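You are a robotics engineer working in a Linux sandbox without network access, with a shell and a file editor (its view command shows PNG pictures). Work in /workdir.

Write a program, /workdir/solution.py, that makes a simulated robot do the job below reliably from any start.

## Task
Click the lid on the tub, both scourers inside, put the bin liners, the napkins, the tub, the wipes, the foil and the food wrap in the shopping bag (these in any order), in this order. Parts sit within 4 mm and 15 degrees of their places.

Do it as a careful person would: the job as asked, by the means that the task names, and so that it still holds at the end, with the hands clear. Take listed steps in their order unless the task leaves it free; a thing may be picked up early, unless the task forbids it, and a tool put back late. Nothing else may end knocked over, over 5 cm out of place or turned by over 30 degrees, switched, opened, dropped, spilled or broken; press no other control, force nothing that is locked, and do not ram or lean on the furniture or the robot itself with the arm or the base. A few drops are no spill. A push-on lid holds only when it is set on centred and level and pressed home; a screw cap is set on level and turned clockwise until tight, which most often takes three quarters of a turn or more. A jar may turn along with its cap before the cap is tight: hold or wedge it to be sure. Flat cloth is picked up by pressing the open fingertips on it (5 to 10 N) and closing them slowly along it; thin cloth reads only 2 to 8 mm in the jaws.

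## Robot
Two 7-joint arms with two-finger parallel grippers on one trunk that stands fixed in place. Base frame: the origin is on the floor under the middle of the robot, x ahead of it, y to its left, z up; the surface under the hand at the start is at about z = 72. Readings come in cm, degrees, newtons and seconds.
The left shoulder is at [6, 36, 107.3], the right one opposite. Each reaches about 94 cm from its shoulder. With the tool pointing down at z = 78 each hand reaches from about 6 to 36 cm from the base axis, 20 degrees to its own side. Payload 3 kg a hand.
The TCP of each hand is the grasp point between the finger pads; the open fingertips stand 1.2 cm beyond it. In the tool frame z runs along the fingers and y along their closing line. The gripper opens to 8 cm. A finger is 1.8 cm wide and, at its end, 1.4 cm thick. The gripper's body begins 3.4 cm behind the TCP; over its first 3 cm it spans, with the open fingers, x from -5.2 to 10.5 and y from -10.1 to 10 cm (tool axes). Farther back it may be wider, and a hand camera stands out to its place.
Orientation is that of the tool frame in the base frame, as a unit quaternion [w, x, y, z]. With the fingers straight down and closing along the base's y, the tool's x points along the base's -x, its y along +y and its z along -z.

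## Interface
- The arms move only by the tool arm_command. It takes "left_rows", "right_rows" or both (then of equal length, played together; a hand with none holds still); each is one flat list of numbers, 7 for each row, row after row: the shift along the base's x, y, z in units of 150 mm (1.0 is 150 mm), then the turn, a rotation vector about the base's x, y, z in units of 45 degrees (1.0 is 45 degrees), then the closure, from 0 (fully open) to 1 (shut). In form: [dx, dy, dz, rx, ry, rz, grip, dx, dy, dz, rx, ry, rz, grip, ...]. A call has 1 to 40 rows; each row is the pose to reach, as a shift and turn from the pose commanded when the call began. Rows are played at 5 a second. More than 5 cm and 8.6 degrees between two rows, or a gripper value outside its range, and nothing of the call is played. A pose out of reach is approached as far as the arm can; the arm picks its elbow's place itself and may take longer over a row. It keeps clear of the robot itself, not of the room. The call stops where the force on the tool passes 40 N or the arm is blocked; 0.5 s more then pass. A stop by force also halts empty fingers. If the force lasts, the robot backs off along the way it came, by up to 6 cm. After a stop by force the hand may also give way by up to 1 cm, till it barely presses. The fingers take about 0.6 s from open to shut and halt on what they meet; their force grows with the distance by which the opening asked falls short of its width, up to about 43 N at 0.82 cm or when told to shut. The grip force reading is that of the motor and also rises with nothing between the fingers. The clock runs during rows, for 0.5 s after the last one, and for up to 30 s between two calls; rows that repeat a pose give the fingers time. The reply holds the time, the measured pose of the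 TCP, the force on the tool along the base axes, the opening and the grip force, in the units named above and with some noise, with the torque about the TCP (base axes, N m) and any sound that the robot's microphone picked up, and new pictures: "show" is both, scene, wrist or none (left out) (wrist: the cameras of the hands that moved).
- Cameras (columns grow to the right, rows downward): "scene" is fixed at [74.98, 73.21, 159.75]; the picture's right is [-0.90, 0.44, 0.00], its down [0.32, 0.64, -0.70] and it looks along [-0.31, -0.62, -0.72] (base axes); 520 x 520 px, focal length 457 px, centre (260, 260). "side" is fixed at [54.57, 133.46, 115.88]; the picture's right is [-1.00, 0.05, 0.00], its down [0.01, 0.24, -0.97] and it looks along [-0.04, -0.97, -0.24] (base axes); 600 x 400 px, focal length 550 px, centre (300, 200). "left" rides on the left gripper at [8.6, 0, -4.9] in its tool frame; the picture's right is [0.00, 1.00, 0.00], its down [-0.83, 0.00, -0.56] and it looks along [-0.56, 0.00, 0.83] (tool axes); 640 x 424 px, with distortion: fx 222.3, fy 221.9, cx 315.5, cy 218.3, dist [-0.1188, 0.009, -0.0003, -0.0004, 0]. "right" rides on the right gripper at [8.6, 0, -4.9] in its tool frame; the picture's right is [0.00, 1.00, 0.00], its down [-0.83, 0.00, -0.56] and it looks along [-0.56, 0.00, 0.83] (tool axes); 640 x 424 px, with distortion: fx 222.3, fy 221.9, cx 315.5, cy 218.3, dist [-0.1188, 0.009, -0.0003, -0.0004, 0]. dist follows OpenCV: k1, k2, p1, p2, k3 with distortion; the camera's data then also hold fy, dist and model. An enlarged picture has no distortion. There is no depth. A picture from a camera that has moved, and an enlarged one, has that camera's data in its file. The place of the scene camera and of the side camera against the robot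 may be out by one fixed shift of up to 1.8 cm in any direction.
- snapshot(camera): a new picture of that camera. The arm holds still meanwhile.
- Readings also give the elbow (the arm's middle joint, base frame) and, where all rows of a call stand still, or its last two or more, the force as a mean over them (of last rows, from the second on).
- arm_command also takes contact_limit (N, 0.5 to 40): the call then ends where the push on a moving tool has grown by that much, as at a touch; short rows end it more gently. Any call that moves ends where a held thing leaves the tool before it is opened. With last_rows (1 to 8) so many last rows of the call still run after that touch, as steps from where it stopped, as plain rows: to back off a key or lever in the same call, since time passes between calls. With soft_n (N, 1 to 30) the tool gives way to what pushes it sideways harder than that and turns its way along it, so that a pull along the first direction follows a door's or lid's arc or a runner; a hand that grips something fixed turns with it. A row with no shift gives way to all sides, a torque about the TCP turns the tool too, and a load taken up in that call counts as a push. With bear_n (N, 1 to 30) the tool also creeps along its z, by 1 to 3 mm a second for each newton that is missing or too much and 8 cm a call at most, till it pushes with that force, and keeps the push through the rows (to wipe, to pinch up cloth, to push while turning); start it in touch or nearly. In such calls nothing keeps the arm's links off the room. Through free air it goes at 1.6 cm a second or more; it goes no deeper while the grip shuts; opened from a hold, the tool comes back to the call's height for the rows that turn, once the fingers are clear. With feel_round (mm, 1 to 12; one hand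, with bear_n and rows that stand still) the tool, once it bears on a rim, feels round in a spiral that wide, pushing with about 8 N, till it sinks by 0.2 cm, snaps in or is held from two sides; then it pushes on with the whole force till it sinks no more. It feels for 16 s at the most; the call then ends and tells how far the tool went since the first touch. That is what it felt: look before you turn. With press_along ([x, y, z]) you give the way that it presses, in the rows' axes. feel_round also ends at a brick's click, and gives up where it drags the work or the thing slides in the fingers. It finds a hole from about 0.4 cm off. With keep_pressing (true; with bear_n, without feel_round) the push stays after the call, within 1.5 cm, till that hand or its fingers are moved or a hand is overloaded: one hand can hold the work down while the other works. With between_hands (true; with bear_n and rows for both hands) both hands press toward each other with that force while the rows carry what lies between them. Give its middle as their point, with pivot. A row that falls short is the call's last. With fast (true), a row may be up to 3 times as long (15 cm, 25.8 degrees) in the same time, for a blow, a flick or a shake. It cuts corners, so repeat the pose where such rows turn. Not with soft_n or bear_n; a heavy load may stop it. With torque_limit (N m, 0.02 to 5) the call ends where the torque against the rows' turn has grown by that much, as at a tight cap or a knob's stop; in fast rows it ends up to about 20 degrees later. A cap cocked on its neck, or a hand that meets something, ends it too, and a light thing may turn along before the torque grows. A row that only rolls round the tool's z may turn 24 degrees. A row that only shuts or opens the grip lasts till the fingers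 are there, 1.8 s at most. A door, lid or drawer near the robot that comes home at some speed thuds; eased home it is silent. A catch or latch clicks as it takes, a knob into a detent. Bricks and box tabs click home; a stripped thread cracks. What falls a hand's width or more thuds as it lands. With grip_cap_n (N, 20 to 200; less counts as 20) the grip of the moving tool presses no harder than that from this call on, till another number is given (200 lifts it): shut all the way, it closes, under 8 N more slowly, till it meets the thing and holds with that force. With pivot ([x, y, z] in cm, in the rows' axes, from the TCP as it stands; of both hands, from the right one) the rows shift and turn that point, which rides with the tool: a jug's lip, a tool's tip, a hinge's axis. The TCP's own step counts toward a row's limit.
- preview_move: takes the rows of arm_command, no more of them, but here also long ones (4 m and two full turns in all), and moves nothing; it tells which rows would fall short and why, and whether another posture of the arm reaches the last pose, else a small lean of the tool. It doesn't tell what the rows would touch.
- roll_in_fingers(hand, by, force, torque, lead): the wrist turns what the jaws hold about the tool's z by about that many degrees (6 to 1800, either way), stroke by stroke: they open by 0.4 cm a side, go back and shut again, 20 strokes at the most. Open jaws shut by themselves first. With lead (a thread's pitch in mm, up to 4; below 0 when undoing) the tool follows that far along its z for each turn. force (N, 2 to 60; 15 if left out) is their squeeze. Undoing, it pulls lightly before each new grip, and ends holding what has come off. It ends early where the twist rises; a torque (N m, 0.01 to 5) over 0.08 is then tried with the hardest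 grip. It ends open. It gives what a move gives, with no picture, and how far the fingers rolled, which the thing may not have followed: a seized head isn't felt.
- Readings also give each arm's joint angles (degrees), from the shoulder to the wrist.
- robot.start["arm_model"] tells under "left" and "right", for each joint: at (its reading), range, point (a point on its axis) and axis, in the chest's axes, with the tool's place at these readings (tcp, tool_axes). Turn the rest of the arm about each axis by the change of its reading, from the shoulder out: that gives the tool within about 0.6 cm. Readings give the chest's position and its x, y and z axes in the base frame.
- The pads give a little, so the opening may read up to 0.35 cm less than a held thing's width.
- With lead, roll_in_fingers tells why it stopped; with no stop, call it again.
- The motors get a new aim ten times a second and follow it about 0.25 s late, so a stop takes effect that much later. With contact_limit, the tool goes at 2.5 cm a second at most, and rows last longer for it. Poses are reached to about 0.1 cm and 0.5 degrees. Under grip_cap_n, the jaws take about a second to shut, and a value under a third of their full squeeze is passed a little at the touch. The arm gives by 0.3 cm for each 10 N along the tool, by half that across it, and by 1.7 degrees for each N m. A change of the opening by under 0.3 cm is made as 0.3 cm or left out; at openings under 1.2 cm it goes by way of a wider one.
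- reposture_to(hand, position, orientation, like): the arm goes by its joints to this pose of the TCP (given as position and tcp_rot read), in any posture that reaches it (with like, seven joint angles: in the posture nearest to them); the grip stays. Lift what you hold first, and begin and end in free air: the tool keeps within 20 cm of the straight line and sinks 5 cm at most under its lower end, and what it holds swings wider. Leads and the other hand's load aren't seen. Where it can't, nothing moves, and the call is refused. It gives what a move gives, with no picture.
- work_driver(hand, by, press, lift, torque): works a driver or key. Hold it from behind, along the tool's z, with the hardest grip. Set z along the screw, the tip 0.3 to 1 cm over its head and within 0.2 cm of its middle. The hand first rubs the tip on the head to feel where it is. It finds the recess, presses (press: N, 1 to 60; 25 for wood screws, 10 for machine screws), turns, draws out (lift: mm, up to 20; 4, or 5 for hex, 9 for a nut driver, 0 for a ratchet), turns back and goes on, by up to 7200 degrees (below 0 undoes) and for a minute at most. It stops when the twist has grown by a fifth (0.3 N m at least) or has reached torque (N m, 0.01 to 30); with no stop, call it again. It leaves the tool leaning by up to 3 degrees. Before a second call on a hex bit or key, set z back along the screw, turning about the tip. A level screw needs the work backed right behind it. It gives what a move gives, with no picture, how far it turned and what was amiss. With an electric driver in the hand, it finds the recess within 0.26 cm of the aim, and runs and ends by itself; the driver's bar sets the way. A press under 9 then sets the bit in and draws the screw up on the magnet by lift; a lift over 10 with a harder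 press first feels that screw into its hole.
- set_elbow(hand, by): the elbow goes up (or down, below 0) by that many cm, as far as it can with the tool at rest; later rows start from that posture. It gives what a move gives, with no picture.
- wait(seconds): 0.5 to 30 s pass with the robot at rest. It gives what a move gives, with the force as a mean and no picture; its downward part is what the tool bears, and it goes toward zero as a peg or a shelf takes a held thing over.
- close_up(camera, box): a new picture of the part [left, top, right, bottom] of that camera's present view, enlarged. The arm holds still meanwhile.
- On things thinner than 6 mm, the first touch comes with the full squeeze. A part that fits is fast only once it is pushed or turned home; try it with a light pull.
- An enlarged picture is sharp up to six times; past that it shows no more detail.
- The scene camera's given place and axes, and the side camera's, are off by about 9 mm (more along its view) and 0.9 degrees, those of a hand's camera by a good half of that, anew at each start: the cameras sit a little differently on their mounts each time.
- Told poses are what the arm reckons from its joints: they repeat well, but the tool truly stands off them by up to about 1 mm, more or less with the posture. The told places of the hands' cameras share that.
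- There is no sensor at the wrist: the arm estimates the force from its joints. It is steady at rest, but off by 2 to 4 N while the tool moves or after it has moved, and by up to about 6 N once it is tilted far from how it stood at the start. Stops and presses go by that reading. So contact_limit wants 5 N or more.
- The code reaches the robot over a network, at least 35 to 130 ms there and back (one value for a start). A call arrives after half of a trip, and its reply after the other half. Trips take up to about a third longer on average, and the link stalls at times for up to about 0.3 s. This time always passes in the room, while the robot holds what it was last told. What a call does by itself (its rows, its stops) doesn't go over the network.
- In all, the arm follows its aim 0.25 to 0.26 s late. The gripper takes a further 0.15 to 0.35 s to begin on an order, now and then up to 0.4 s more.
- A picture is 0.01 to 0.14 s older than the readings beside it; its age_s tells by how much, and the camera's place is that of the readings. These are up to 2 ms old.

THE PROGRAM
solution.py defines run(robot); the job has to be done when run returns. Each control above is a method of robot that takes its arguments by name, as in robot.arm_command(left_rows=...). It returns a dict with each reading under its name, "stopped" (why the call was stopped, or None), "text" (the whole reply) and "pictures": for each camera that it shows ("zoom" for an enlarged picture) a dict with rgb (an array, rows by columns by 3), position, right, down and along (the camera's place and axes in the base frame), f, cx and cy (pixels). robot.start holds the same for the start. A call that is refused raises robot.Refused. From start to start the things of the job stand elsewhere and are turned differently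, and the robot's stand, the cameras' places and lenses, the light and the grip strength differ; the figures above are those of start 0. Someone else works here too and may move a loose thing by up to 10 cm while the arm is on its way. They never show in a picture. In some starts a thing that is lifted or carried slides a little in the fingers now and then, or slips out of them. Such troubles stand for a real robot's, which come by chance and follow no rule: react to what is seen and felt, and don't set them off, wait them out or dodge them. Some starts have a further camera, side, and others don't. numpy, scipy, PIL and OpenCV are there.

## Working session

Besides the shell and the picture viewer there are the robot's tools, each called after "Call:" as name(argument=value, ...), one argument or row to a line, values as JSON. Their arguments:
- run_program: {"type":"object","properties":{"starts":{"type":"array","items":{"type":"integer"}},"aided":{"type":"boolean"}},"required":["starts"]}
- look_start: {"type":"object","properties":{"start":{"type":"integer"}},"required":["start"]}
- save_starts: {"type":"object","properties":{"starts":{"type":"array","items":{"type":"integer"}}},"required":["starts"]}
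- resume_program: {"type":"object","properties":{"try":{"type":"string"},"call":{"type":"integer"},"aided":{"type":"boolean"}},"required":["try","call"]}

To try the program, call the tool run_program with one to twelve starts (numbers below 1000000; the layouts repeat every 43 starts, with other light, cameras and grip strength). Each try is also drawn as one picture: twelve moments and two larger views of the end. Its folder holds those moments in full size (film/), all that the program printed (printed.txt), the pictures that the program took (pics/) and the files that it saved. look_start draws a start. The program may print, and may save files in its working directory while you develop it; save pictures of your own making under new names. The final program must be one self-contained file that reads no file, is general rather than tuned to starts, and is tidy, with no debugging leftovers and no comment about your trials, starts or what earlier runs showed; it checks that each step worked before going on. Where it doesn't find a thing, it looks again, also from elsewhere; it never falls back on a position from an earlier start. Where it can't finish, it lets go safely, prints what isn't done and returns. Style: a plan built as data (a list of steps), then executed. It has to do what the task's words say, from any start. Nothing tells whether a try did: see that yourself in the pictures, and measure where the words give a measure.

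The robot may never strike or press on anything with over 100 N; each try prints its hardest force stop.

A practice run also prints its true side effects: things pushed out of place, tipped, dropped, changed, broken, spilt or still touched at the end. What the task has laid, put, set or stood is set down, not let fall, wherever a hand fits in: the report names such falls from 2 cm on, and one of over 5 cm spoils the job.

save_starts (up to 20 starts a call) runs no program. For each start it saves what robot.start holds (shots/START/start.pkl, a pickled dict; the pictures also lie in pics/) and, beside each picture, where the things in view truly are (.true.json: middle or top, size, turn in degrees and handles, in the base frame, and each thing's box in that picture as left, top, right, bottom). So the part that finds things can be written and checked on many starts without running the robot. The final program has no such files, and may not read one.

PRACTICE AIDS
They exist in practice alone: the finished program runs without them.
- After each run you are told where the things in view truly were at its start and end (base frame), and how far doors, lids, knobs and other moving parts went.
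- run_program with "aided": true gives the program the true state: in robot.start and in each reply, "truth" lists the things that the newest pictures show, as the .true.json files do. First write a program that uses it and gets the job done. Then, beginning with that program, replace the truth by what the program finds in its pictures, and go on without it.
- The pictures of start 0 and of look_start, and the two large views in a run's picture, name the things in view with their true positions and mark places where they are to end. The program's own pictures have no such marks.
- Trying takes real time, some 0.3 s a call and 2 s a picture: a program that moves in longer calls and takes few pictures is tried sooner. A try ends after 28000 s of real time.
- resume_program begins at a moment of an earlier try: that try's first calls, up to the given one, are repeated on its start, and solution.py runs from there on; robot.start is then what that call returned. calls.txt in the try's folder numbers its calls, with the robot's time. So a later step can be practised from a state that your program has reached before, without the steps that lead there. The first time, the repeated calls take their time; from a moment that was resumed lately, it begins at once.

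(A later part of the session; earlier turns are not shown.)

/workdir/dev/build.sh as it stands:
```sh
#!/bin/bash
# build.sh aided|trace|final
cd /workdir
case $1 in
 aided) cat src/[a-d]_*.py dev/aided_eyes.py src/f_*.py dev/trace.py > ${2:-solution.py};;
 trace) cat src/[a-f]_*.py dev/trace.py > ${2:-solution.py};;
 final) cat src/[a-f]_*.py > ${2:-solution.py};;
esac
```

```bash
cd /workdir && cp solution.py dev/fallback_047.py && dev/build.sh trace && cat src/e_eyes.py
```

```text
# --------------------------------------------------------------------------- seeing

# Hue, its tolerance and the least saturation of each product colour.
COLOURS = {'blue': (219, 14, 0.3), 'pale blue': (222, 22, 0.09), 'amber': (46, 7, 0.35), 'yellow': (56, 9, 0.25),
           'lime': (92, 22, 0.25), 'green': (146, 22, 0.16), 'teal': (192, 16, 0.13)}
CAMERA_AXIS = unit(vec(-0.56, 0.0, 0.83))
STRONG_MATCH, GOOD_MATCH, POOR_MATCH = 0.78, 0.58, 0.4
SHAPE_SLACK = 0.3       # how far a real outline may stray from its model


def ramp(values, low, high):
    return np.clip((values - low) / (high - low), 0, 1)


def camera_roll(degrees):
    return Rotation.from_rotvec(degrees * CAMERA_AXIS, degrees=True).as_matrix()


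class View:
    """One picture of a hand camera: its geometry, and maps of the cues that tell things apart.

    The mounting is how the camera sits off its told place: a shift in the tool's frame, and a roll.
    """

    def __init__(self, picture, pose, mounting=(0.0, 0.0, 0.0, 0.0)):
        self.pose = pose
        turn = pose.axes @ camera_roll(mounting[3]) @ pose.axes.T
        self.eye = picture['position'] + pose.axes @ mounting[:3]
        self.axes = np.array([picture['right'], picture['down'], picture['along']]) @ turn.T
        self.lens = np.array([[picture['f'], 0, picture['cx']], [0, picture['fy'], picture['cy']], [0, 0, 1]])
        self.distortion = np.asarray(picture['dist'], float)
        rgb = cv2.GaussianBlur(picture['rgb'].astype(np.float32), (0, 0), 0.8) + 4
        sample = rgb[:2 * len(rgb) // 3:4, ::4].reshape(-1, 3)
        sample = sample[sample.sum(1) >= np.percentile(sample.sum(1), 40)]
        cast = np.median(sample / sample.mean(1, keepdims=True), axis=0)
        self.rgb = rgb / (cast * np.median(sample.mean(1)))
        self.hsv = cv2.cvtColor(self.rgb, cv2.COLOR_RGB2HSV)
        self.light = np.log(self.rgb.mean(2))
        self.cues = {'dark': -self.light, **dict.fromkeys(('light', 'edge', 'crease'), 3 * self.light)}

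    def cue(self, name):
        if name not in self.cues:
            hue, saturation = self.hsv[..., 0], self.hsv[..., 1]
            if name == 'black':
                cue = ramp(-self.light, 0.5, 1.3) * (1 - ramp(saturation, 0.15, 0.3))
            elif name == 'steel':
                grain = np.abs(self.light - cv2.GaussianBlur(self.light, (0, 0), 2.0))
                grain = cv2.morphologyEx(grain, cv2.MORPH_CLOSE, np.ones((3, 3)))
                cue = ramp(cv2.medianBlur(grain, 5), 0.02, 0.08) * (1 - ramp(saturation, 0.15, 0.3))
            else:
                middle, tolerance, least = COLOURS[name]
                off = np.abs(nearest_turn(hue - middle, 0))
                cue = (1 - ramp(off, 0.6 * tolerance, 1.4 * tolerance)) * ramp(saturation, 0.4 * least, 1.6 * least)
            self.cues[name] = cue.astype(np.float32)
        return self.cues[name]

    def sample(self, cue, pixels):
        return cv2.remap(self.cue(cue), pixels.astype(np.float32), None, cv2.INTER_LINEAR,
                         borderMode=cv2.BORDER_REPLICATE)

    def project(self, points):
        ahead = (points - self.eye) @ self.axes.T
        flat = ahead[:, :2] / np.maximum(ahead[:, 2:], 0.1)
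        spread = (flat ** 2).sum(1, keepdims=True)
        flat = flat * (1 + self.distortion[0] * spread + self.distortion[1] * spread ** 2)
        return flat * self.lens.diagonal()[:2] + self.lens[:2, 2]

    def on_level(self, pixels, z):
        """Where the rays through the pixels meet that height; far off for those that do not."""
        flat = cv2.undistortPoints(np.reshape(pixels, (-1, 1, 2)).astype(float), self.lens, self.distortion)[:, 0]
        rays = np.column_stack([flat, np.ones(len(flat))]) @ self.axes
        return self.eye + rays * (z - self.eye[2]) / np.minimum(rays[:, 2:], -0.01)

    def in_frame(self, pixels):
        return ((pixels > 3) & (pixels < np.subtract(self.light.shape[::-1], 4))).all(1)

    def outline(self, corners, number):
        """Points along the outline of a convex shape as this camera sees it, and their tangents."""
        rays = corners - self.eye
        ahead = unit((rays / np.linalg.norm(rays, axis=1, keepdims=True)).mean(0))
        right = unit(np.cross(self.axes[1], ahead))
        flat = rays @ np.transpose([right, np.cross(ahead, right)]) / np.maximum(rays @ ahead, 0.01)[:, None]
        ring = corners[cv2.convexHull(flat.astype(np.float32), returnPoints=False)[:, 0]]
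        sides = np.roll(ring, -1, axis=0) - ring
        lengths = np.linalg.norm(sides, axis=1)
        along = (np.arange(number) + 0.5) * lengths.sum() / number
        side = np.searchsorted(lengths.cumsum(), along)
        tangents = sides[side] / lengths[side, None]
        return ring[side] + tangents * (along - (lengths.cumsum() - lengths)[side])[:, None], tangents

    def steps(self, cue, pixels, normals, offsets):
        """How well the cue steps down going outwards, at half-pixel offsets along each normal."""
        def beside(by):
            return self.sample(cue, pixels[:, None] + (offsets + by)[:, None] * normals[:, None])

        step = beside(-1.5) - beside(1.5)
        if cue == 'crease':
            step = np.minimum(beside(-3.5), beside(3.5) + 0.1) - beside(0.0)
        step = np.abs(step) if cue == 'edge' else np.maximum(step, 0)
        return 1.3 * step / (step + 0.35)


@dataclass
class Match:
    values: np.ndarray = None
    score: float = 0.0      # how much of the outlines in sight the picture bears out
    weakest: float = 0.0    # the score of the part that fits worst
    seen: float = 0.0       # how much is in sight of the part that is most hidden
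    solid: Solid = None

    @property
    def merit(self):
        return (self.score + self.weakest) / 2 * min(1.0, 0.55 + 0.55 * self.seen)

    @property
    def is_sure(self):
        return self.merit > GOOD_MATCH and self.solid.doubt < UNCHECKED

    def merged(self, known, period=180):
        """The place that the match and what was known give together, unless the thing has moved."""
        if known is None:
            return self.solid
        solid = replace(self.solid, yaw=nearest_turn(self.solid.yaw, known.yaw, period))
        shift, turn = known.centre - solid.centre, known.yaw - solid.yaw
        moved = np.linalg.norm(shift) + np.radians(abs(turn)) * abs(solid.size[0] - solid.size[1]) / 2
        if moved > 2 * (solid.doubt + known.doubt):
            return solid
        share = 1 / (1 + (known.doubt / solid.doubt) ** 4)
        return replace(solid, centre=solid.centre + share * shift, yaw=solid.yaw + share * turn,
                       doubt=min(solid.doubt, known.doubt), proof=max(solid.proof, known.proof))


@lru_cache(maxsize=None)
def lattice(dimensions):
    return np.array(sorted(product(range(-4, 5), repeat=dimensions), key=np.linalg.norm), float)


def match(view, parts, place, values, spans, in_sight, rounds=4):
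    """Search ever more finely for the values that lay the parts' outlines on the picture.

    Each part is a cue and the corners of a convex shape; place(values) gives their turn and shift.
    """
    values, strides, found = np.array(values, float), np.array(spans, float) / 4, None
    start, trials = values, lattice(len(values))
    for _ in range(rounds):
        turn, shift = place(values)
        points, tangents = (np.vstack(rows) for rows in zip(*(view.outline(corners @ turn.T + shift, 60)
                                                              for _, corners in parts)))
        pixels = view.project(points)
        shown = view.in_frame(pixels) & in_sight(points)
        if shown.mean() < 0.15:
            return Match(values)
        points, pixels, part = points[shown], pixels[shown], np.flatnonzero(shown) // 60
        normals = (view.project(points + 0.01 * tangents[shown]) - pixels) @ [[0, -1], [1, 0]]
        normals /= np.linalg.norm(normals, axis=1, keepdims=True) + 1e-9
        own = (points - shift) @ turn
        moves = np.array([5 * ((view.project(own @ moved.T + to) - pixels) * normals).sum(1)
                          for moved, to in map(place, values + np.diag(strides) / 5)])
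        reach = int(min(8 * np.abs(moves).sum(0).max() + 2, 200))
        offsets = np.arange(-reach, reach + 1) / 2
        steps = np.vstack([view.steps(parts[i][0], pixels[part == i], normals[part == i], offsets)
                           for i in np.unique(part)])
        slack = max(1.5 * np.linalg.norm(moves, axis=0).mean(),
                    SHAPE_SLACK * view.lens[0, 0] / np.linalg.norm(points - view.eye, axis=1).mean())
        hill = -(np.arange(-int(2 * slack), int(2 * slack) + 1)[None] / (2 * slack)) ** 2
        steps = ndimage.grey_dilation(steps, structure=0.8 * hill, mode='nearest')
        index = np.clip(np.rint(2 * trials @ moves).astype(int) + reach, 0, 2 * reach)
        support = steps[np.arange(len(steps)), index]
        tried = values + trials * strides
        best = (support.mean(1) - 0.01 * (((tried - start) / spans) ** 2).sum(1)).argmax()
        values, support = tried[best], support[best]
        scores = [support[part == i].mean() for i in np.unique(part) if (part == i).sum() >= 12]
        found = Match(values, support.mean(), min(scores, default=0.0), shown.reshape(-1, 60).mean(1).min())
        strides = strides / 2.6
    return found


def slab(length, width, heights, radius=0.0, shift=0.0):
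    """Corners of a block with rounded upright edges."""
    arc = [radius * (heading(angle)[:2] - 1) + [length / 2, width / 2] for angle in (0, 30, 60, 90)]
    return np.unique([(shift + a * x, b * y, z) for x, y in arc for a in (1, -1) for b in (1, -1) for z in heights], axis=0)


def drum(start, end, radius):
    return np.array([(x, *(radius * heading(angle)[:2])) for x in (start, end) for angle in range(0, 360, 15)])


def ball(radius, height):
    return np.vstack([drum(z, z, np.sqrt(radius ** 2 - z ** 2))[::2, ::-1] for z in np.linspace(-height, height, 9) / 2])


TUB = np.vstack([slab(10.6, 5.6, (-1.05, 0.45), 0.8), slab(10.1, 5.2, (1.05,), 0.8)])
SCOURER = [('steel', ball(2.25, 3.4)), ('edge', ball(1.9, 3.4))]
LINERS = np.vstack([drum(-4.2, 4.2, 2.2), drum(-3.9, 3.9, 2.5)])
NAPKINS = slab(10.7, 5.3, (-1.9, 1.9), 0.3)
# The outlines by which each thing is known, about its middle; the first is the one searched for.
LOOKS = {
    'tub': [('blue', TUB)],
    'lid': [('amber', slab(4.9, 2.2, (1.45,)))],
    'closed tub': [('amber', slab(4.9, 2.2, (2.2,))), ('pale blue', TUB - 1.15 * UP)],
    'first scourer': SCOURER,
    'second scourer': SCOURER,
    'bin liners': [('black', LINERS), ('edge', LINERS)],
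    'napkins': [('teal', NAPKINS), ('edge', NAPKINS)],
    'wipes': [('lime', np.vstack([slab(12.5, 5.7, (0.0,)), slab(8.8, 5.0, (-1.4, 1.4))]))],
    'foil': [('green', slab(4.9, 4.0, (2.1,), shift=8.25)), ('edge', slab(21.4, 4.2, (2.1,)))],
    'food wrap': [('yellow', drum(3.0, 10.3, 2.1)), ('edge', drum(-10.3, 10.3, 2.1))],
}
MARKED = ('lid', 'foil', 'food wrap')       # things whose first outline is a mark on their top
BAG_LOOK = [('light', slab(19.9, 30.1, (-8.9,))), ('crease', slab(20.6, 30.8, (-8.9,)))]
HANDLE_LOOK = [('light', np.array([(-2.3 + 7.1 * x, 7.2 * y, 7.9 - 3.0 * x)
                                   for x, y, _ in map(heading, range(-90, 91, 15))]))]
TABLE_LOOK = [('light', slab(*TABLE.size[:2], (0.0,)))]
PADS = [('dark', np.array(list(product((0.87,), side * vec(4.0, 4.9), (-0.5, 0.94))))) for side in (1, -1)]


def best_of(matches):
    return max(matches, key=lambda found: found.merit, default=Match())


class Sight:
    """What one picture shows of the world."""

    def __init__(self, view, world, opening, load):
        self.view, self.world = view, world
        self.hand = [Solid(vec(0, 0, -7.0), 0.0, vec(4.4, 20.4, 7.2))]
        self.hand += [Solid(vec(0, side * (opening / 2 + out), z), 0.0, vec(2.2, width, height))
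                      for side in (1, -1) for out, width, z, height in ((0.7, 1.8, 0.1, 2.6), (1.8, 2.0, -2.3, 2.6))]
        self.held = [replace(load.grip.held(load.solid, view.pose), size=load.solid.size + 0.8)] if load else []

    def past_hand(self, points):
        pose = self.view.pose
        eye, points = ((part - pose.at) @ pose.axes for part in (self.view.eye, points))
        return ~np.any([box.hides(eye, points) for box in self.hand], axis=0)

    def past_bag(self, points):
        bag, eye = self.world.bag, self.view.eye
        if bag is None:
            return True
        at_rim = points + (eye - points) * ((bag.top - points[:, 2]) / (eye[2] - points[:, 2]))[:, None]
        through_top = (np.abs(bag.inner(at_rim)[:, :2]) < bag.size[:2] / 2 - 0.7).all(1) & (eye[2] > bag.top)
        return np.where(bag.distance(points) < 0.2, through_top, ~bag.hides(eye, points, 0.3))

    def past_things(self, *ignored):
        """A test of which points nothing hides, but for the things named."""
        world = self.world
        solids = self.held + [solid for solid in world.others(*ignored) if solid.doubt < LOST]
        solids += [world.from_bag(solid) for name, solid in world.packed.items() if name not in ignored]

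        def in_sight(points):
            shown = self.past_hand(points) & ('bag' in ignored or self.past_bag(points))
            for solid in solids:
                shown &= ~solid.hides(self.view.eye, points, -0.2)
            return shown
        return in_sight

    def fit(self, parts, solid, span, in_sight, rounds=4, turn=10.0, pivot=0.0):
        """Shift and turn a level solid, about a point along it, till its outlines match."""
        def place(values):
            return about(2, values[2]), vec(*values[:2], solid.centre[2]) - pivot * heading(values[2])

        found = match(self.view, parts, place, [*solid.outer([pivot, 0, 0])[:2], solid.yaw], (span, span, turn),
                      in_sight, rounds)
        centre = place(found.values)[1]
        away = self.view.eye - centre
        doubt = (0.05 + 0.006 * (away @ away) / max(away[2], 1.0)) / max(found.seen, 0.1) ** 2
        found.solid = replace(solid, centre=centre, yaw=found.values[2], doubt=doubt, proof=found.merit)
        return found

    def best_fit(self, parts, guesses, span, in_sight, turn=10.0, pivot=0.0):
        rough = sorted((self.fit(parts, guess, span, in_sight, 1, turn, pivot) for guess in guesses),
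                       key=lambda found: -found.merit)
        return best_of(self.fit(parts, found.solid, span / 2, in_sight, 4, turn, pivot) for found in rough[:4])

    def table(self):
        guesses = [TABLE.at(x, y, 0.0) for x in range(40, 91, 10) for y in range(-40, 41, 10)]
        return self.best_fit(TABLE_LOOK, guesses, 6.0, self.past_hand, turn=4.0)

    def bag(self):
        """Match the bag's floor, which shows from above the opening and keeps its shape."""
        known, eye, in_sight = self.world.bag, self.view.eye, self.past_things('bag')
        if eye[2] < TRAVEL_Z or known and (np.abs(known.inner(eye)[:2]) > known.size[:2] / 2 + 4).any():
            return Match()
        found = self.fit(BAG_LOOK, known, 1.5, in_sight, turn=3.0) if known else Match()
        if found.merit < GOOD_MATCH:
            guesses = [BAG.at(*eye[:2] + (x, y), self.world.table.yaw + turn)
                       for x, y, turn in product(range(-12, 13, 4), range(-16, 17, 4), (0, 14, -14))]
            found = self.best_fit(BAG_LOOK, guesses, 2.6, in_sight, turn=8.0)
        if found.merit < GOOD_MATCH + 0.06:
            return Match()
        from_high = eye[2] > found.solid.top + 20 and found.seen > 0.85
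        return replace(found, solid=replace(found.solid, doubt=0.3 if from_high else 0.9))

    def drooping_handles(self):
        """The handles whose bows lie over the opening; None unless seen from high above it."""
        def droops(bag):
            return self.fit(HANDLE_LOOK, bag, 1.2, lambda points: bag.inner(points)[:, 0] > -0.8, 2, 4.0).score > 0.78

        bag, eye = self.world.bag, self.view.eye
        if eye[2] < bag.top + 20 or (np.abs(bag.inner(eye)[:2]) > bag.size[:2] / 2 + 2).any():
            return None
        return [side for side, turn in ((1, 0), (-1, 180)) if droops(replace(bag, yaw=bag.yaw + turn))]

    def slides(self, load):
        """The shifts of the held thing along its length that agree with the colour mark on its top."""
        cue, corners = LOOKS[load.name][0]
        solid = load.grip.held(load.solid, self.view.pose)
        half, flanks = solid.size[0] / 2, min(corners[:, 1].max(), 1.6) * np.outer((-1, 1), (0.5, 0.7, 0.9))
        places = load.grip.along + np.arange(-10.0, 10.0, 0.1)
        points = solid.outer([(x, y, solid.rise(y)) for x, y in product(places, flanks.ravel())])
        pixels = self.view.project(points)
        shown = (self.view.in_frame(pixels) & self.past_hand(points)).reshape(len(places), -1).all(1)
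        colour = self.view.sample(cue, pixels[None]).reshape(len(places), *flanks.shape)
        marked = colour[shown].max(2).min(1) > 0.4
        shifts = load.grip.along + np.arange(0.5 - half, half - 0.5, 0.1)
        on_thing = load.facing * (places[shown] - shifts[:, None])
        expected = (corners[:, 0].min() < on_thing) & (on_thing < corners[:, 0].max())
        errors = ((expected != marked) * np.where(np.abs(on_thing) < half, 0.1, 0.03)).sum(1)
        return shifts[errors < min(errors.min() + 0.25, 1.5)]

    def clear_view(self, name):
        return self.past_things(name, *['tub'] * (name in SCOURERS))

    def would_show(self, name, solid):
        """Whether the thing could not be missed, were it there."""
        eye, points = self.view.eye, solid.surface()
        shown = self.view.in_frame(self.view.project(points)) & self.clear_view(name)(points)
        for handle in self.world.handles():
            shown &= ~handle.hides(eye, points) | (handle.distance(eye) < 0)
        away = eye - solid.centre
        return shown.mean() > 0.8 and away @ away < 65 * away[2]

    def track(self, name, solid, span=1.5):
        """Match the thing near where it should be."""
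        in_sight = self.clear_view(name)
        fits = [self.fit(LOOKS[name], replace(solid, yaw=solid.yaw + flip), span, in_sight)
                for flip in range(0, KINDS[name].period, 180)]
        if name == 'closed tub' and fits[0].merit < STRONG_MATCH:
            # A lid that is still loose may lie askew, so the tub and the lid's label are matched apart.
            label, tub = (self.fit([part], solid, span, in_sight) for part in LOOKS[name])
            fits.append(replace(tub, weakest=min(label.score, tub.score)))
        return best_of(fits)

    def search(self, name, bottom, is_possible):
        """Match the thing, lying at that height, wherever its colour shows."""
        cue, corners = LOOKS[name][0]
        pivot, kind, in_sight = corners[:, 0].mean(), KINDS[name], self.clear_view(name)
        mask = cv2.morphologyEx((self.view.cue(cue) > 0.5).astype(np.uint8), cv2.MORPH_OPEN, np.ones((3, 3)))
        pixels = 2 * np.argwhere(mask[::2, ::2])[:, ::-1]
        if len(pixels) < 4:
            return Match()
        spots = self.view.on_level(pixels, bottom + kind.size[2] / 2 + corners[:, 2].mean())
        spots = spots[(self.world.table.distance(spots * [1, 1, 0] + TABLE_Z * UP) < 0.5) & in_sight(spots)]
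        _, cell, counts = np.unique(spots[:, :2] // 3.0, axis=0, return_inverse=True, return_counts=True)
        yaws = (0,) if name in SCOURERS else range(0, kind.period, 20)
        shifts = (0.0, -2.8, 2.8) if name == 'bin liners' else (pivot,)
        guesses = []
        for index in np.argsort(-counts)[:24 if name in SCOURERS else 12]:
            middle = spots[cell.ravel() == index].mean(0)
            guesses += [kind.at(*(middle - shift * heading(yaw))[:2], yaw, bottom) for yaw, shift in product(yaws, shifts)]
        found = self.best_fit(LOOKS[name], filter(is_possible, guesses), 2.4, in_sight, 12.0, pivot)
        return found if found.solid and is_possible(found.solid) else Match()


class Eyes:
    """Keeps the world up to date from the hand cameras' pictures."""

    def __init__(self, robot, world, arms):
        self.robot, self.world, self.arms = robot, world, arms
        self.mountings = {hand: [] for hand in SHOULDERS}

    def calibrate(self, hand, picture):
        """Find how the camera sits on its mount from where the open finger pads show."""
        view = View(picture, self.arms.pose[hand])

        def place(mounting):
            back, axes = camera_roll(-mounting[3]), view.pose.axes
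            return axes @ back, view.pose.at + axes @ (CAMERA_AT - back @ (CAMERA_AT + mounting[:3]))

        found = best_of(match(view, PADS, place, (x, y, 0, 0), (0.7, 0.7, 1.3, 1.2), lambda points: True, 5)
                        for x, y in product((-0.8, 0, 0.8), repeat=2))
        if found.score > 0.72:
            self.mountings[hand].append(found.values)

    def observe(self, hand, load=None, picture=None):
        """Take a picture with that hand and learn from it; returns where the camera was."""
        world, opening = self.world, self.arms.width(hand)
        picture = picture or self.robot.snapshot(camera=hand)['pictures'][hand]
        if opening > MAX_OPENING - 0.1 and len(self.mountings[hand]) < 5:
            self.calibrate(hand, picture)
        view = View(picture, self.arms.pose[hand], np.median(self.mountings[hand] or [np.zeros(4)], axis=0))
        sight = Sight(view, world, opening, load)
        if world.table is None:
            found = sight.table()
            world.table = found.solid if found.merit > GOOD_MATCH else None
        if world.table:
            self.update_bag(sight)
        if load and load.name in MARKED:
            self.update_grip(sight, load)
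        if world.bag:
            self.update_things(sight, load and load.name)
        return view.eye

    def update_bag(self, sight):
        world, found = self.world, sight.bag()
        if found.is_sure:
            world.bag = found.merged(world.bag)
        if world.bag and world.drooping is None:
            world.drooping = sight.drooping_handles()

    def update_grip(self, sight, load):
        shifts = sight.slides(load)
        if len(shifts) and np.abs(shifts).min() > 0.8:
            load.grip = replace(load.grip, along=load.grip.along - np.median(shifts))

    def update_things(self, sight, held):
        world = self.world
        names = [name for name in world.unbagged() if name != held]
        for name in sorted(names, key=lambda name: -KINDS[name].size[0]):
            if name not in SCOURERS:
                self.update_loose(sight, name)
        if 'closed tub' in names and not world.knows('closed tub'):
            self.check_for_bare_tub(sight)
        self.update_scourers(sight, [name for name in SCOURERS if name != held])
        for name, solid in list(world.loose.items()):
            if world.knows(name) and solid.bottom < TABLE_Z + 1 and not self.has_room(name, solid, solid.proof):
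                world.lose(name, solid)
        for name in list(world.packed):
            self.update_packed(sight, name)

    def has_room(self, name, solid, proof):
        """Whether the thing could lie there. One thing can pass for part of another, so the
        better proof counts; scourers, which print resembles, give way to all else."""
        world, axis = self.world, solid.outer(np.outer((-0.5, 0, 0.5), (solid.size[0] - solid.size[1], 0, 0)))
        rivals = [other for other in world.others(name, *SCOURERS * (name not in SCOURERS))
                  if other.doubt < LOST and (name in SCOURERS or other.proof >= proof)]
        return world.on_table(solid, -2.0) and all(other.distance(axis).min() > 0.8 for other in rivals + [world.bag])

    def search_table(self, sight, name):
        def is_on_tub(solid):
            return world.loose['tub'].distance(solid.centre) < 2.0 and all(
                world.pocket(end).distance(solid.centre) > 1.0 for end in world.seated.values())

        world = self.world
        found = sight.search(name, TABLE_Z, lambda solid: self.has_room(name, solid, min(solid.proof, STRONG_MATCH)))
        if name in SCOURERS and world.knows('tub') and not world.knows(name) and not found.is_sure:
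            found = sight.search(name, world.loose['tub'].top - 0.5, is_on_tub)
        return found

    def search_bag(self, sight, name):
        def is_inside(solid):
            return self.world.room_in_bag(solid.surface(50.0)) > -1.5

        if self.world.bag.distance(sight.view.eye * [1, 1, 0] + TABLE_Z * UP) > 2:
            return Match()
        layers = {round(solid.top) for solid in self.world.contents()} | {TABLE_Z + BAG_FLOOR}
        return best_of(sight.search(name, bottom, is_inside) for bottom in layers)

    def update_loose(self, sight, name):
        world = self.world
        known = world.loose[name] if world.knows(name) else None
        found = sight.track(name, known) if known else Match()
        unproven = not known or known.proof < STRONG_MATCH
        if found.merit < STRONG_MATCH and (unproven or np.linalg.norm(sight.view.eye - known.centre) < 60):
            elsewhere = self.search_table(sight, name)
            if elsewhere.is_sure and elsewhere.merit > found.merit + 0.05 and (
                    not known or elsewhere.merit > known.proof + 0.1
                    or np.linalg.norm(elsewhere.solid.centre - known.centre) < 12):
                found = elsewhere
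        if found.is_sure:
            world.loose[name] = found.merged(known, KINDS[name].period)
        elif known and found.merit < POOR_MATCH and sight.would_show(name, known):
            world.loose[name] = replace(known, doubt=LOST)
        elif not known and name in SLOTS and name in world.loose:
            found = self.search_bag(sight, name)
            if found.is_sure:
                del world.loose[name]
                world.pack(name, found.solid)

    def check_for_bare_tub(self, sight):
        found = self.search_table(sight, 'tub')
        if found.is_sure and found.merit > STRONG_MATCH:
            self.world.uncover()
            self.world.loose['tub'] = found.solid
            self.update_loose(sight, 'lid')

    def update_scourers(self, sight, names):
        """Note which pockets of the open tub are filled, and follow the scourers that are in none."""
        world = self.world
        for end in (1, -1) if world.knows('tub') else ():
            pocket = world.pocket(end)
            found = sight.track(SCOURERS[0], pocket, 1.2)
            doubt, off = found.solid.doubt, np.linalg.norm(found.solid.centre - pocket.centre)
            sitter = next((name for name in world.seated if world.seated[name] == end), None)
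            missing = [name for name in names if name in world.loose
                       and (not world.knows(name) or pocket.distance(world.loose[name].centre) < 0)]
            if sitter and doubt < 0.25 and (found.merit < 0.47 or found.merit > 0.7 and off > 1.0):
                del world.seated[sitter]
                world.lose(sitter, pocket)
            elif missing and not sitter and doubt < 0.3 and found.merit > 0.5 and off < 0.4 + 2 * doubt:
                del world.loose[missing[0]]
                world.seated[missing[0]] = end
        for name in names:
            if name not in world.seated:
                self.update_loose(sight, name)

    def update_packed(self, sight, name):
        world = self.world
        known = world.from_bag(world.packed[name])
        found = sight.track(name, known, 2.0)
        if not found.is_sure and known.doubt >= UNCHECKED:
            found = self.search_bag(sight, name)
        if found.is_sure:
            world.pack(name, found.merged(known))
```

Call:
run_program(
  starts=[24,25,26,27,28,29,23,19],
  aided=true,
)

```text
start 24: the program ran to its end; ended at 414 s after 327 calls; force stops 0; side effects: none; picture: runs/048_start24/film.png
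truly, at the start (base frame, cm): tub middle [56.2, 23.3, 73.0], turned -16.0 degrees; steel scourer middle [66.6, 26.8, 73.7], turned -32.0 degrees; steel scourer middle [36.3, 16.7, 73.7], turned -53.0 degrees; tub lid middle [59.9, 44.8, 73.4], turned 52.0 degrees; bin liners middle [75.3, 16.1, 74.6], turned -142.0 degrees; shopping bag middle [52.4, -4.0, 79.2]; napkins middle [71.7, -29.1, 74.1], turned 126.0 degrees; wipes middle [83.6, -37.3, 73.6], turned 168.0 degrees; foil middle [43.0, -32.8, 74.1], turned -89.0 degrees; food wrap middle [51.0, -36.2, 74.1], turned 176.0 degrees
truly, at the end (base frame, cm): tub middle [56.2, -6.3, 79.1], turned 12.0 degrees; steel scourer middle [53.9, -8.0, 79.0], turned 14.0 degrees; steel scourer middle [58.7, -7.0, 79.0], turned 8.0 degrees; tub lid middle [56.5, -8.1, 79.1], turned 12.0 degrees; bin liners middle [49.8, 3.4, 74.6], turned -47.0 degrees; shopping bag middle [51.6, -3.7, 79.3]; napkins middle [55.9, -1.3, 78.3]; wipes middle [83.6, -37.3, 73.6], turned 168.0 degrees; foil middle [51.7, -2.6, 74.1], turned -138.0 degrees; food wrap middle [52.3, -10.6, 74.1], turned 129.0 degrees
Setback: no hand can get at the wipes
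Setback: no hand can get at the wipes
Setback: no hand can get at the wipes
Setback: no hand can get at the wipes
Setback: no hand can get at the wipes
Set down in the bag, but not to be made out there: the closed tub
Not done: bag the wipes
end 413.7

start 25: the program ran to its end; ended at 416 s after 347 calls; force stops 0; side effects: none; picture: runs/048_start25/film.png
truly, at the start (base frame, cm): tub middle [52.9, 30.5, 73.0], turned 177.0 degrees; steel scourer middle [55.2, 44.1, 73.7], turned -59.0 degrees; steel scourer middle [42.4, 34.7, 73.7], turned -22.0 degrees; tub lid middle [74.4, 14.0, 73.4], turned 97.0 degrees; bin liners middle [65.5, 41.4, 74.6], turned 13.0 degrees; shopping bag middle [47.4, 1.0, 79.2]; napkins middle [72.7, -21.3, 74.1], turned 73.0 degrees; wipes middle [59.2, -47.8, 73.6], turned 83.0 degrees; foil middle [37.6, -33.9, 74.1], turned -97.0 degrees; food wrap middle [51.5, -27.6, 74.1], turned 170.0 degrees
truly, at the end (base frame, cm): tub middle [49.0, -0.1, 81.0], turned -141.0 degrees; steel scourer middle [50.9, 1.2, 82.1], turned -18.0 degrees; steel scourer middle [47.1, -1.8, 82.0], turned 26.0 degrees; tub lid middle [49.1, -0.3, 82.8], turned -141.0 degrees; bin liners middle [44.1, 9.2, 74.6], turned -46.0 degrees; shopping bag middle [46.7, 1.1, 79.3]; napkins middle [50.7, 4.4, 78.3]; wipes middle [47.4, -3.5, 77.8]; foil middle [46.6, 2.2, 74.1], turned -139.0 degrees; food wrap middle [47.1, -6.1, 74.2], turned 129.0 degrees
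Done.
end 416.2

start 26: the program ran to its end; ended at 524 s after 507 calls; force stops 0; side effects: none; picture: runs/048_start26/film.png
truly, at the start (base frame, cm): tub middle [65.4, 12.0, 73.0], turned 31.0 degrees; steel scourer middle [51.8, 7.6, 73.7], turned -42.0 degrees; steel scourer middle [77.5, 9.6, 73.7], turned 57.0 degrees; tub lid middle [63.5, 28.1, 73.4], turned 179.0 degrees; bin liners middle [81.9, 27.3, 74.6], turned 168.0 degrees; shopping bag middle [62.4, -14.0, 79.2]; napkins middle [83.5, -33.9, 74.1], turned 35.0 degrees; wipes middle [78.4, -53.5, 73.6], turned 61.0 degrees; foil middle [53.3, -46.8, 74.1], turned 87.0 degrees; food wrap middle [60.8, -49.0, 74.1], turned 178.0 degrees
truly, at the end (base frame, cm): tub middle [71.3, 13.9, 73.0], turned 88.0 degrees; steel scourer middle [71.3, 11.5, 74.1], turned -82.0 degrees; steel scourer middle [71.3, 16.4, 74.1], turned 109.0 degrees; tub lid middle [71.3, 13.9, 74.9], turned -92.0 degrees; bin liners middle [59.4, -5.9, 74.6], turned -46.0 degrees; shopping bag middle [61.4, -13.5, 79.3]; napkins middle [65.6, -11.2, 78.3]; wipes middle [62.8, -18.4, 77.8]; foil middle [61.6, -12.9, 74.2], turned 42.0 degrees; food wrap middle [62.5, -20.6, 74.2], turned 129.0 degrees
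Setback: the second scourer is not to be seen on the table
Setback: no hand can take the closed tub to its place
Setback: no hand can take the closed tub to its place
Setback: no hand can take the closed tub to its place
Setback: no hand can take the closed tub to its place
Setback: no hand can take the closed tub to its place
Not done: bag the closed tub
end 523.6

start 27: the program ran to its end; ended at 566 s after 392 calls; force stops 0; side effects: none; picture: runs/048_start27/film.png
truly, at the start (base frame, cm): tub middle [48.2, -8.0, 73.0], turned -165.0 degrees; steel scourer middle [63.5, 1.9, 73.7], turned 56.0 degrees; steel scourer middle [34.9, 6.2, 73.7], turned 170.0 degrees; tub lid middle [44.7, 8.9, 73.4], turned 79.0 degrees; bin liners middle [79.1, -10.8, 74.6], turned -62.0 degrees; shopping bag middle [47.5, -29.0, 79.2]; napkins middle [79.0, -39.9, 74.1], turned 33.0 degrees; wipes middle [59.2, -66.0, 73.6], turned 95.0 degrees; foil middle [37.2, -63.1, 74.1], turned 85.0 degrees; food wrap middle [45.5, -62.7, 74.1], turned -176.0 degrees
truly, at the end (base frame, cm): tub middle [46.6, -29.9, 81.0], turned -131.0 degrees; steel scourer middle [44.9, -32.0, 81.8], turned 41.0 degrees; steel scourer middle [48.1, -28.2, 82.3], turned 159.0 degrees; tub lid middle [46.5, -30.1, 82.8], turned 49.0 degrees; bin liners middle [43.9, -21.0, 74.6], turned -46.0 degrees; shopping bag middle [46.8, -29.0, 79.3]; napkins middle [50.7, -25.0, 78.3]; wipes middle [47.5, -33.4, 77.8]; foil middle [46.7, -27.8, 74.1], turned 43.0 degrees; food wrap middle [47.8, -36.1, 74.2], turned -51.0 degrees
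Done.
end 566.4

start 28: the program ran to its end; ended at 476 s after 360 calls; force stops 0; side effects: none; picture: runs/048_start28/film.png
truly, at the start (base frame, cm): tub middle [64.2, 24.4, 73.0], turned 80.0 degrees; steel scourer middle [62.7, 44.4, 73.7], turned 170.0 degrees; steel scourer middle [44.9, 22.0, 73.7], turned 40.0 degrees; tub lid middle [46.5, 33.4, 73.4], turned -4.0 degrees; bin liners middle [51.1, 47.5, 74.6], turned 30.0 degrees; shopping bag middle [47.4, 1.0, 79.2]; napkins middle [66.2, -15.2, 74.1], turned -171.0 degrees; wipes middle [63.5, -36.6, 73.6], turned -36.0 degrees; foil middle [36.3, -26.9, 74.1], turned -87.0 degrees; food wrap middle [44.9, -33.8, 74.1], turned 176.0 degrees
truly, at the end (base frame, cm): tub middle [46.8, -0.5, 81.0], turned 40.0 degrees; steel scourer middle [48.7, 0.8, 82.2], turned -152.0 degrees; steel scourer middle [44.9, -2.3, 81.8], turned -12.0 degrees; tub lid middle [46.8, -0.7, 82.8], turned 40.0 degrees; bin liners middle [44.6, 8.6, 74.6], turned -46.0 degrees; shopping bag middle [46.7, 1.0, 79.3]; napkins middle [51.0, 3.9, 78.2]; wipes middle [47.4, -3.6, 77.8]; foil middle [46.4, 2.0, 74.1], turned -137.0 degrees; food wrap middle [47.1, -6.0, 74.2], turned 130.0 degrees
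Done.
end 476.0

start 29: the program ran to its end; ended at 478 s after 370 calls; force stops 0; side effects: none; picture: runs/048_start29/film.png
truly, at the start (base frame, cm): tub middle [75.5, 35.6, 73.0], turned 65.0 degrees; steel scourer middle [61.4, 48.3, 73.7], turned -36.0 degrees; steel scourer middle [51.0, 27.5, 73.7], turned -69.0 degrees; tub lid middle [71.4, 18.3, 73.4], turned -80.0 degrees; bin liners middle [44.9, 46.7, 74.6], turned 144.0 degrees; shopping bag middle [52.4, 6.0, 79.2]; napkins middle [62.2, -26.2, 74.1], turned -128.0 degrees; wipes middle [64.3, -41.8, 73.6], turned 85.0 degrees; foil middle [41.0, -21.8, 74.1], turned 79.0 degrees; food wrap middle [51.5, -26.7, 74.1], turned -178.0 degrees
truly, at the end (base frame, cm): tub middle [53.5, 4.7, 81.0], turned 41.0 degrees; steel scourer middle [55.3, 6.0, 82.1], turned 7.0 degrees; steel scourer middle [51.6, 2.9, 81.8], turned -118.0 degrees; tub lid middle [53.5, 4.5, 82.9], turned -140.0 degrees; bin liners middle [49.6, 14.5, 74.6], turned 134.0 degrees; shopping bag middle [51.8, 6.0, 79.3]; napkins middle [56.2, 9.2, 78.2]; wipes middle [52.7, 2.1, 77.8]; foil middle [51.1, 8.2, 74.2], turned -137.0 degrees; food wrap middle [51.6, 0.2, 74.2], turned 128.0 degrees
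Done.
end 478.0

start 23: the program ran to its end; ended at 468 s after 359 calls; force stops 0; side effects: none; picture: runs/048_start23/film.png
truly, at the start (base frame, cm): tub middle [60.9, 13.7, 73.0], turned 13.0 degrees; steel scourer middle [32.9, 30.2, 73.7], turned 38.0 degrees; steel scourer middle [45.1, 26.0, 73.7], turned -34.0 degrees; tub lid middle [62.0, 32.0, 73.4], turned -145.0 degrees; bin liners middle [68.6, 1.0, 74.6], turned -28.0 degrees; shopping bag middle [47.4, -9.0, 79.2]; napkins middle [62.6, -32.3, 74.1], turned -144.0 degrees; wipes middle [61.0, -52.8, 73.6], turned -8.0 degrees; foil middle [35.8, -36.5, 74.1], turned -92.0 degrees; food wrap middle [43.7, -40.8, 74.1], turned -172.0 degrees
truly, at the end (base frame, cm): tub middle [48.9, -10.0, 81.0], turned -140.0 degrees; steel scourer middle [47.0, -11.8, 81.9], turned -107.0 degrees; steel scourer middle [50.8, -8.7, 82.2], turned -174.0 degrees; tub lid middle [49.0, -10.2, 82.8], turned 40.0 degrees; bin liners middle [43.8, -1.0, 74.6], turned -47.0 degrees; shopping bag middle [46.8, -8.9, 79.3]; napkins middle [50.7, -5.7, 78.3]; wipes middle [47.5, -13.8, 77.8]; foil middle [46.9, -7.7, 74.2], turned -137.0 degrees; food wrap middle [47.6, -15.6, 74.2], turned -50.0 degrees
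Done.
end 467.6

start 19: the program ran to its end; ended at 501 s after 397 calls; force stops 0; side effects: none; picture: runs/048_start19/film.png
truly, at the start (base frame, cm): tub middle [68.1, 27.3, 73.0], turned 23.0 degrees; steel scourer middle [53.7, 29.1, 73.7], turned 88.0 degrees; steel scourer middle [45.8, 26.3, 73.7], turned 134.0 degrees; tub lid middle [57.4, 39.8, 73.4], turned 141.0 degrees; bin liners middle [85.6, 33.1, 74.6], turned 126.0 degrees; shopping bag middle [57.4, 1.0, 79.2]; napkins middle [79.9, -18.1, 74.1], turned 35.0 degrees; wipes middle [63.0, -39.4, 73.6], turned 1.0 degrees; foil middle [53.3, -33.9, 74.1], turned 75.0 degrees; food wrap middle [78.7, -42.4, 74.1], turned 26.0 degrees
truly, at the end (base frame, cm): tub middle [59.0, -0.2, 81.1], turned -141.0 degrees; steel scourer middle [57.2, -2.0, 81.9], turned -54.0 degrees; steel scourer middle [60.9, 1.0, 82.2], turned -62.0 degrees; tub lid middle [59.0, -0.4, 82.8], turned 39.0 degrees; bin liners middle [53.8, 9.2, 74.6], turned -46.0 degrees; shopping bag middle [56.7, 1.0, 79.3]; napkins middle [60.6, 3.8, 78.3]; wipes middle [57.5, -3.6, 77.8]; foil middle [56.3, 2.3, 74.2], turned 43.0 degrees; food wrap middle [57.0, -5.7, 74.2], turned -51.0 degrees
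Setback: there is no way into the bag for the foil, held as it is
Done.
end 500.7
```

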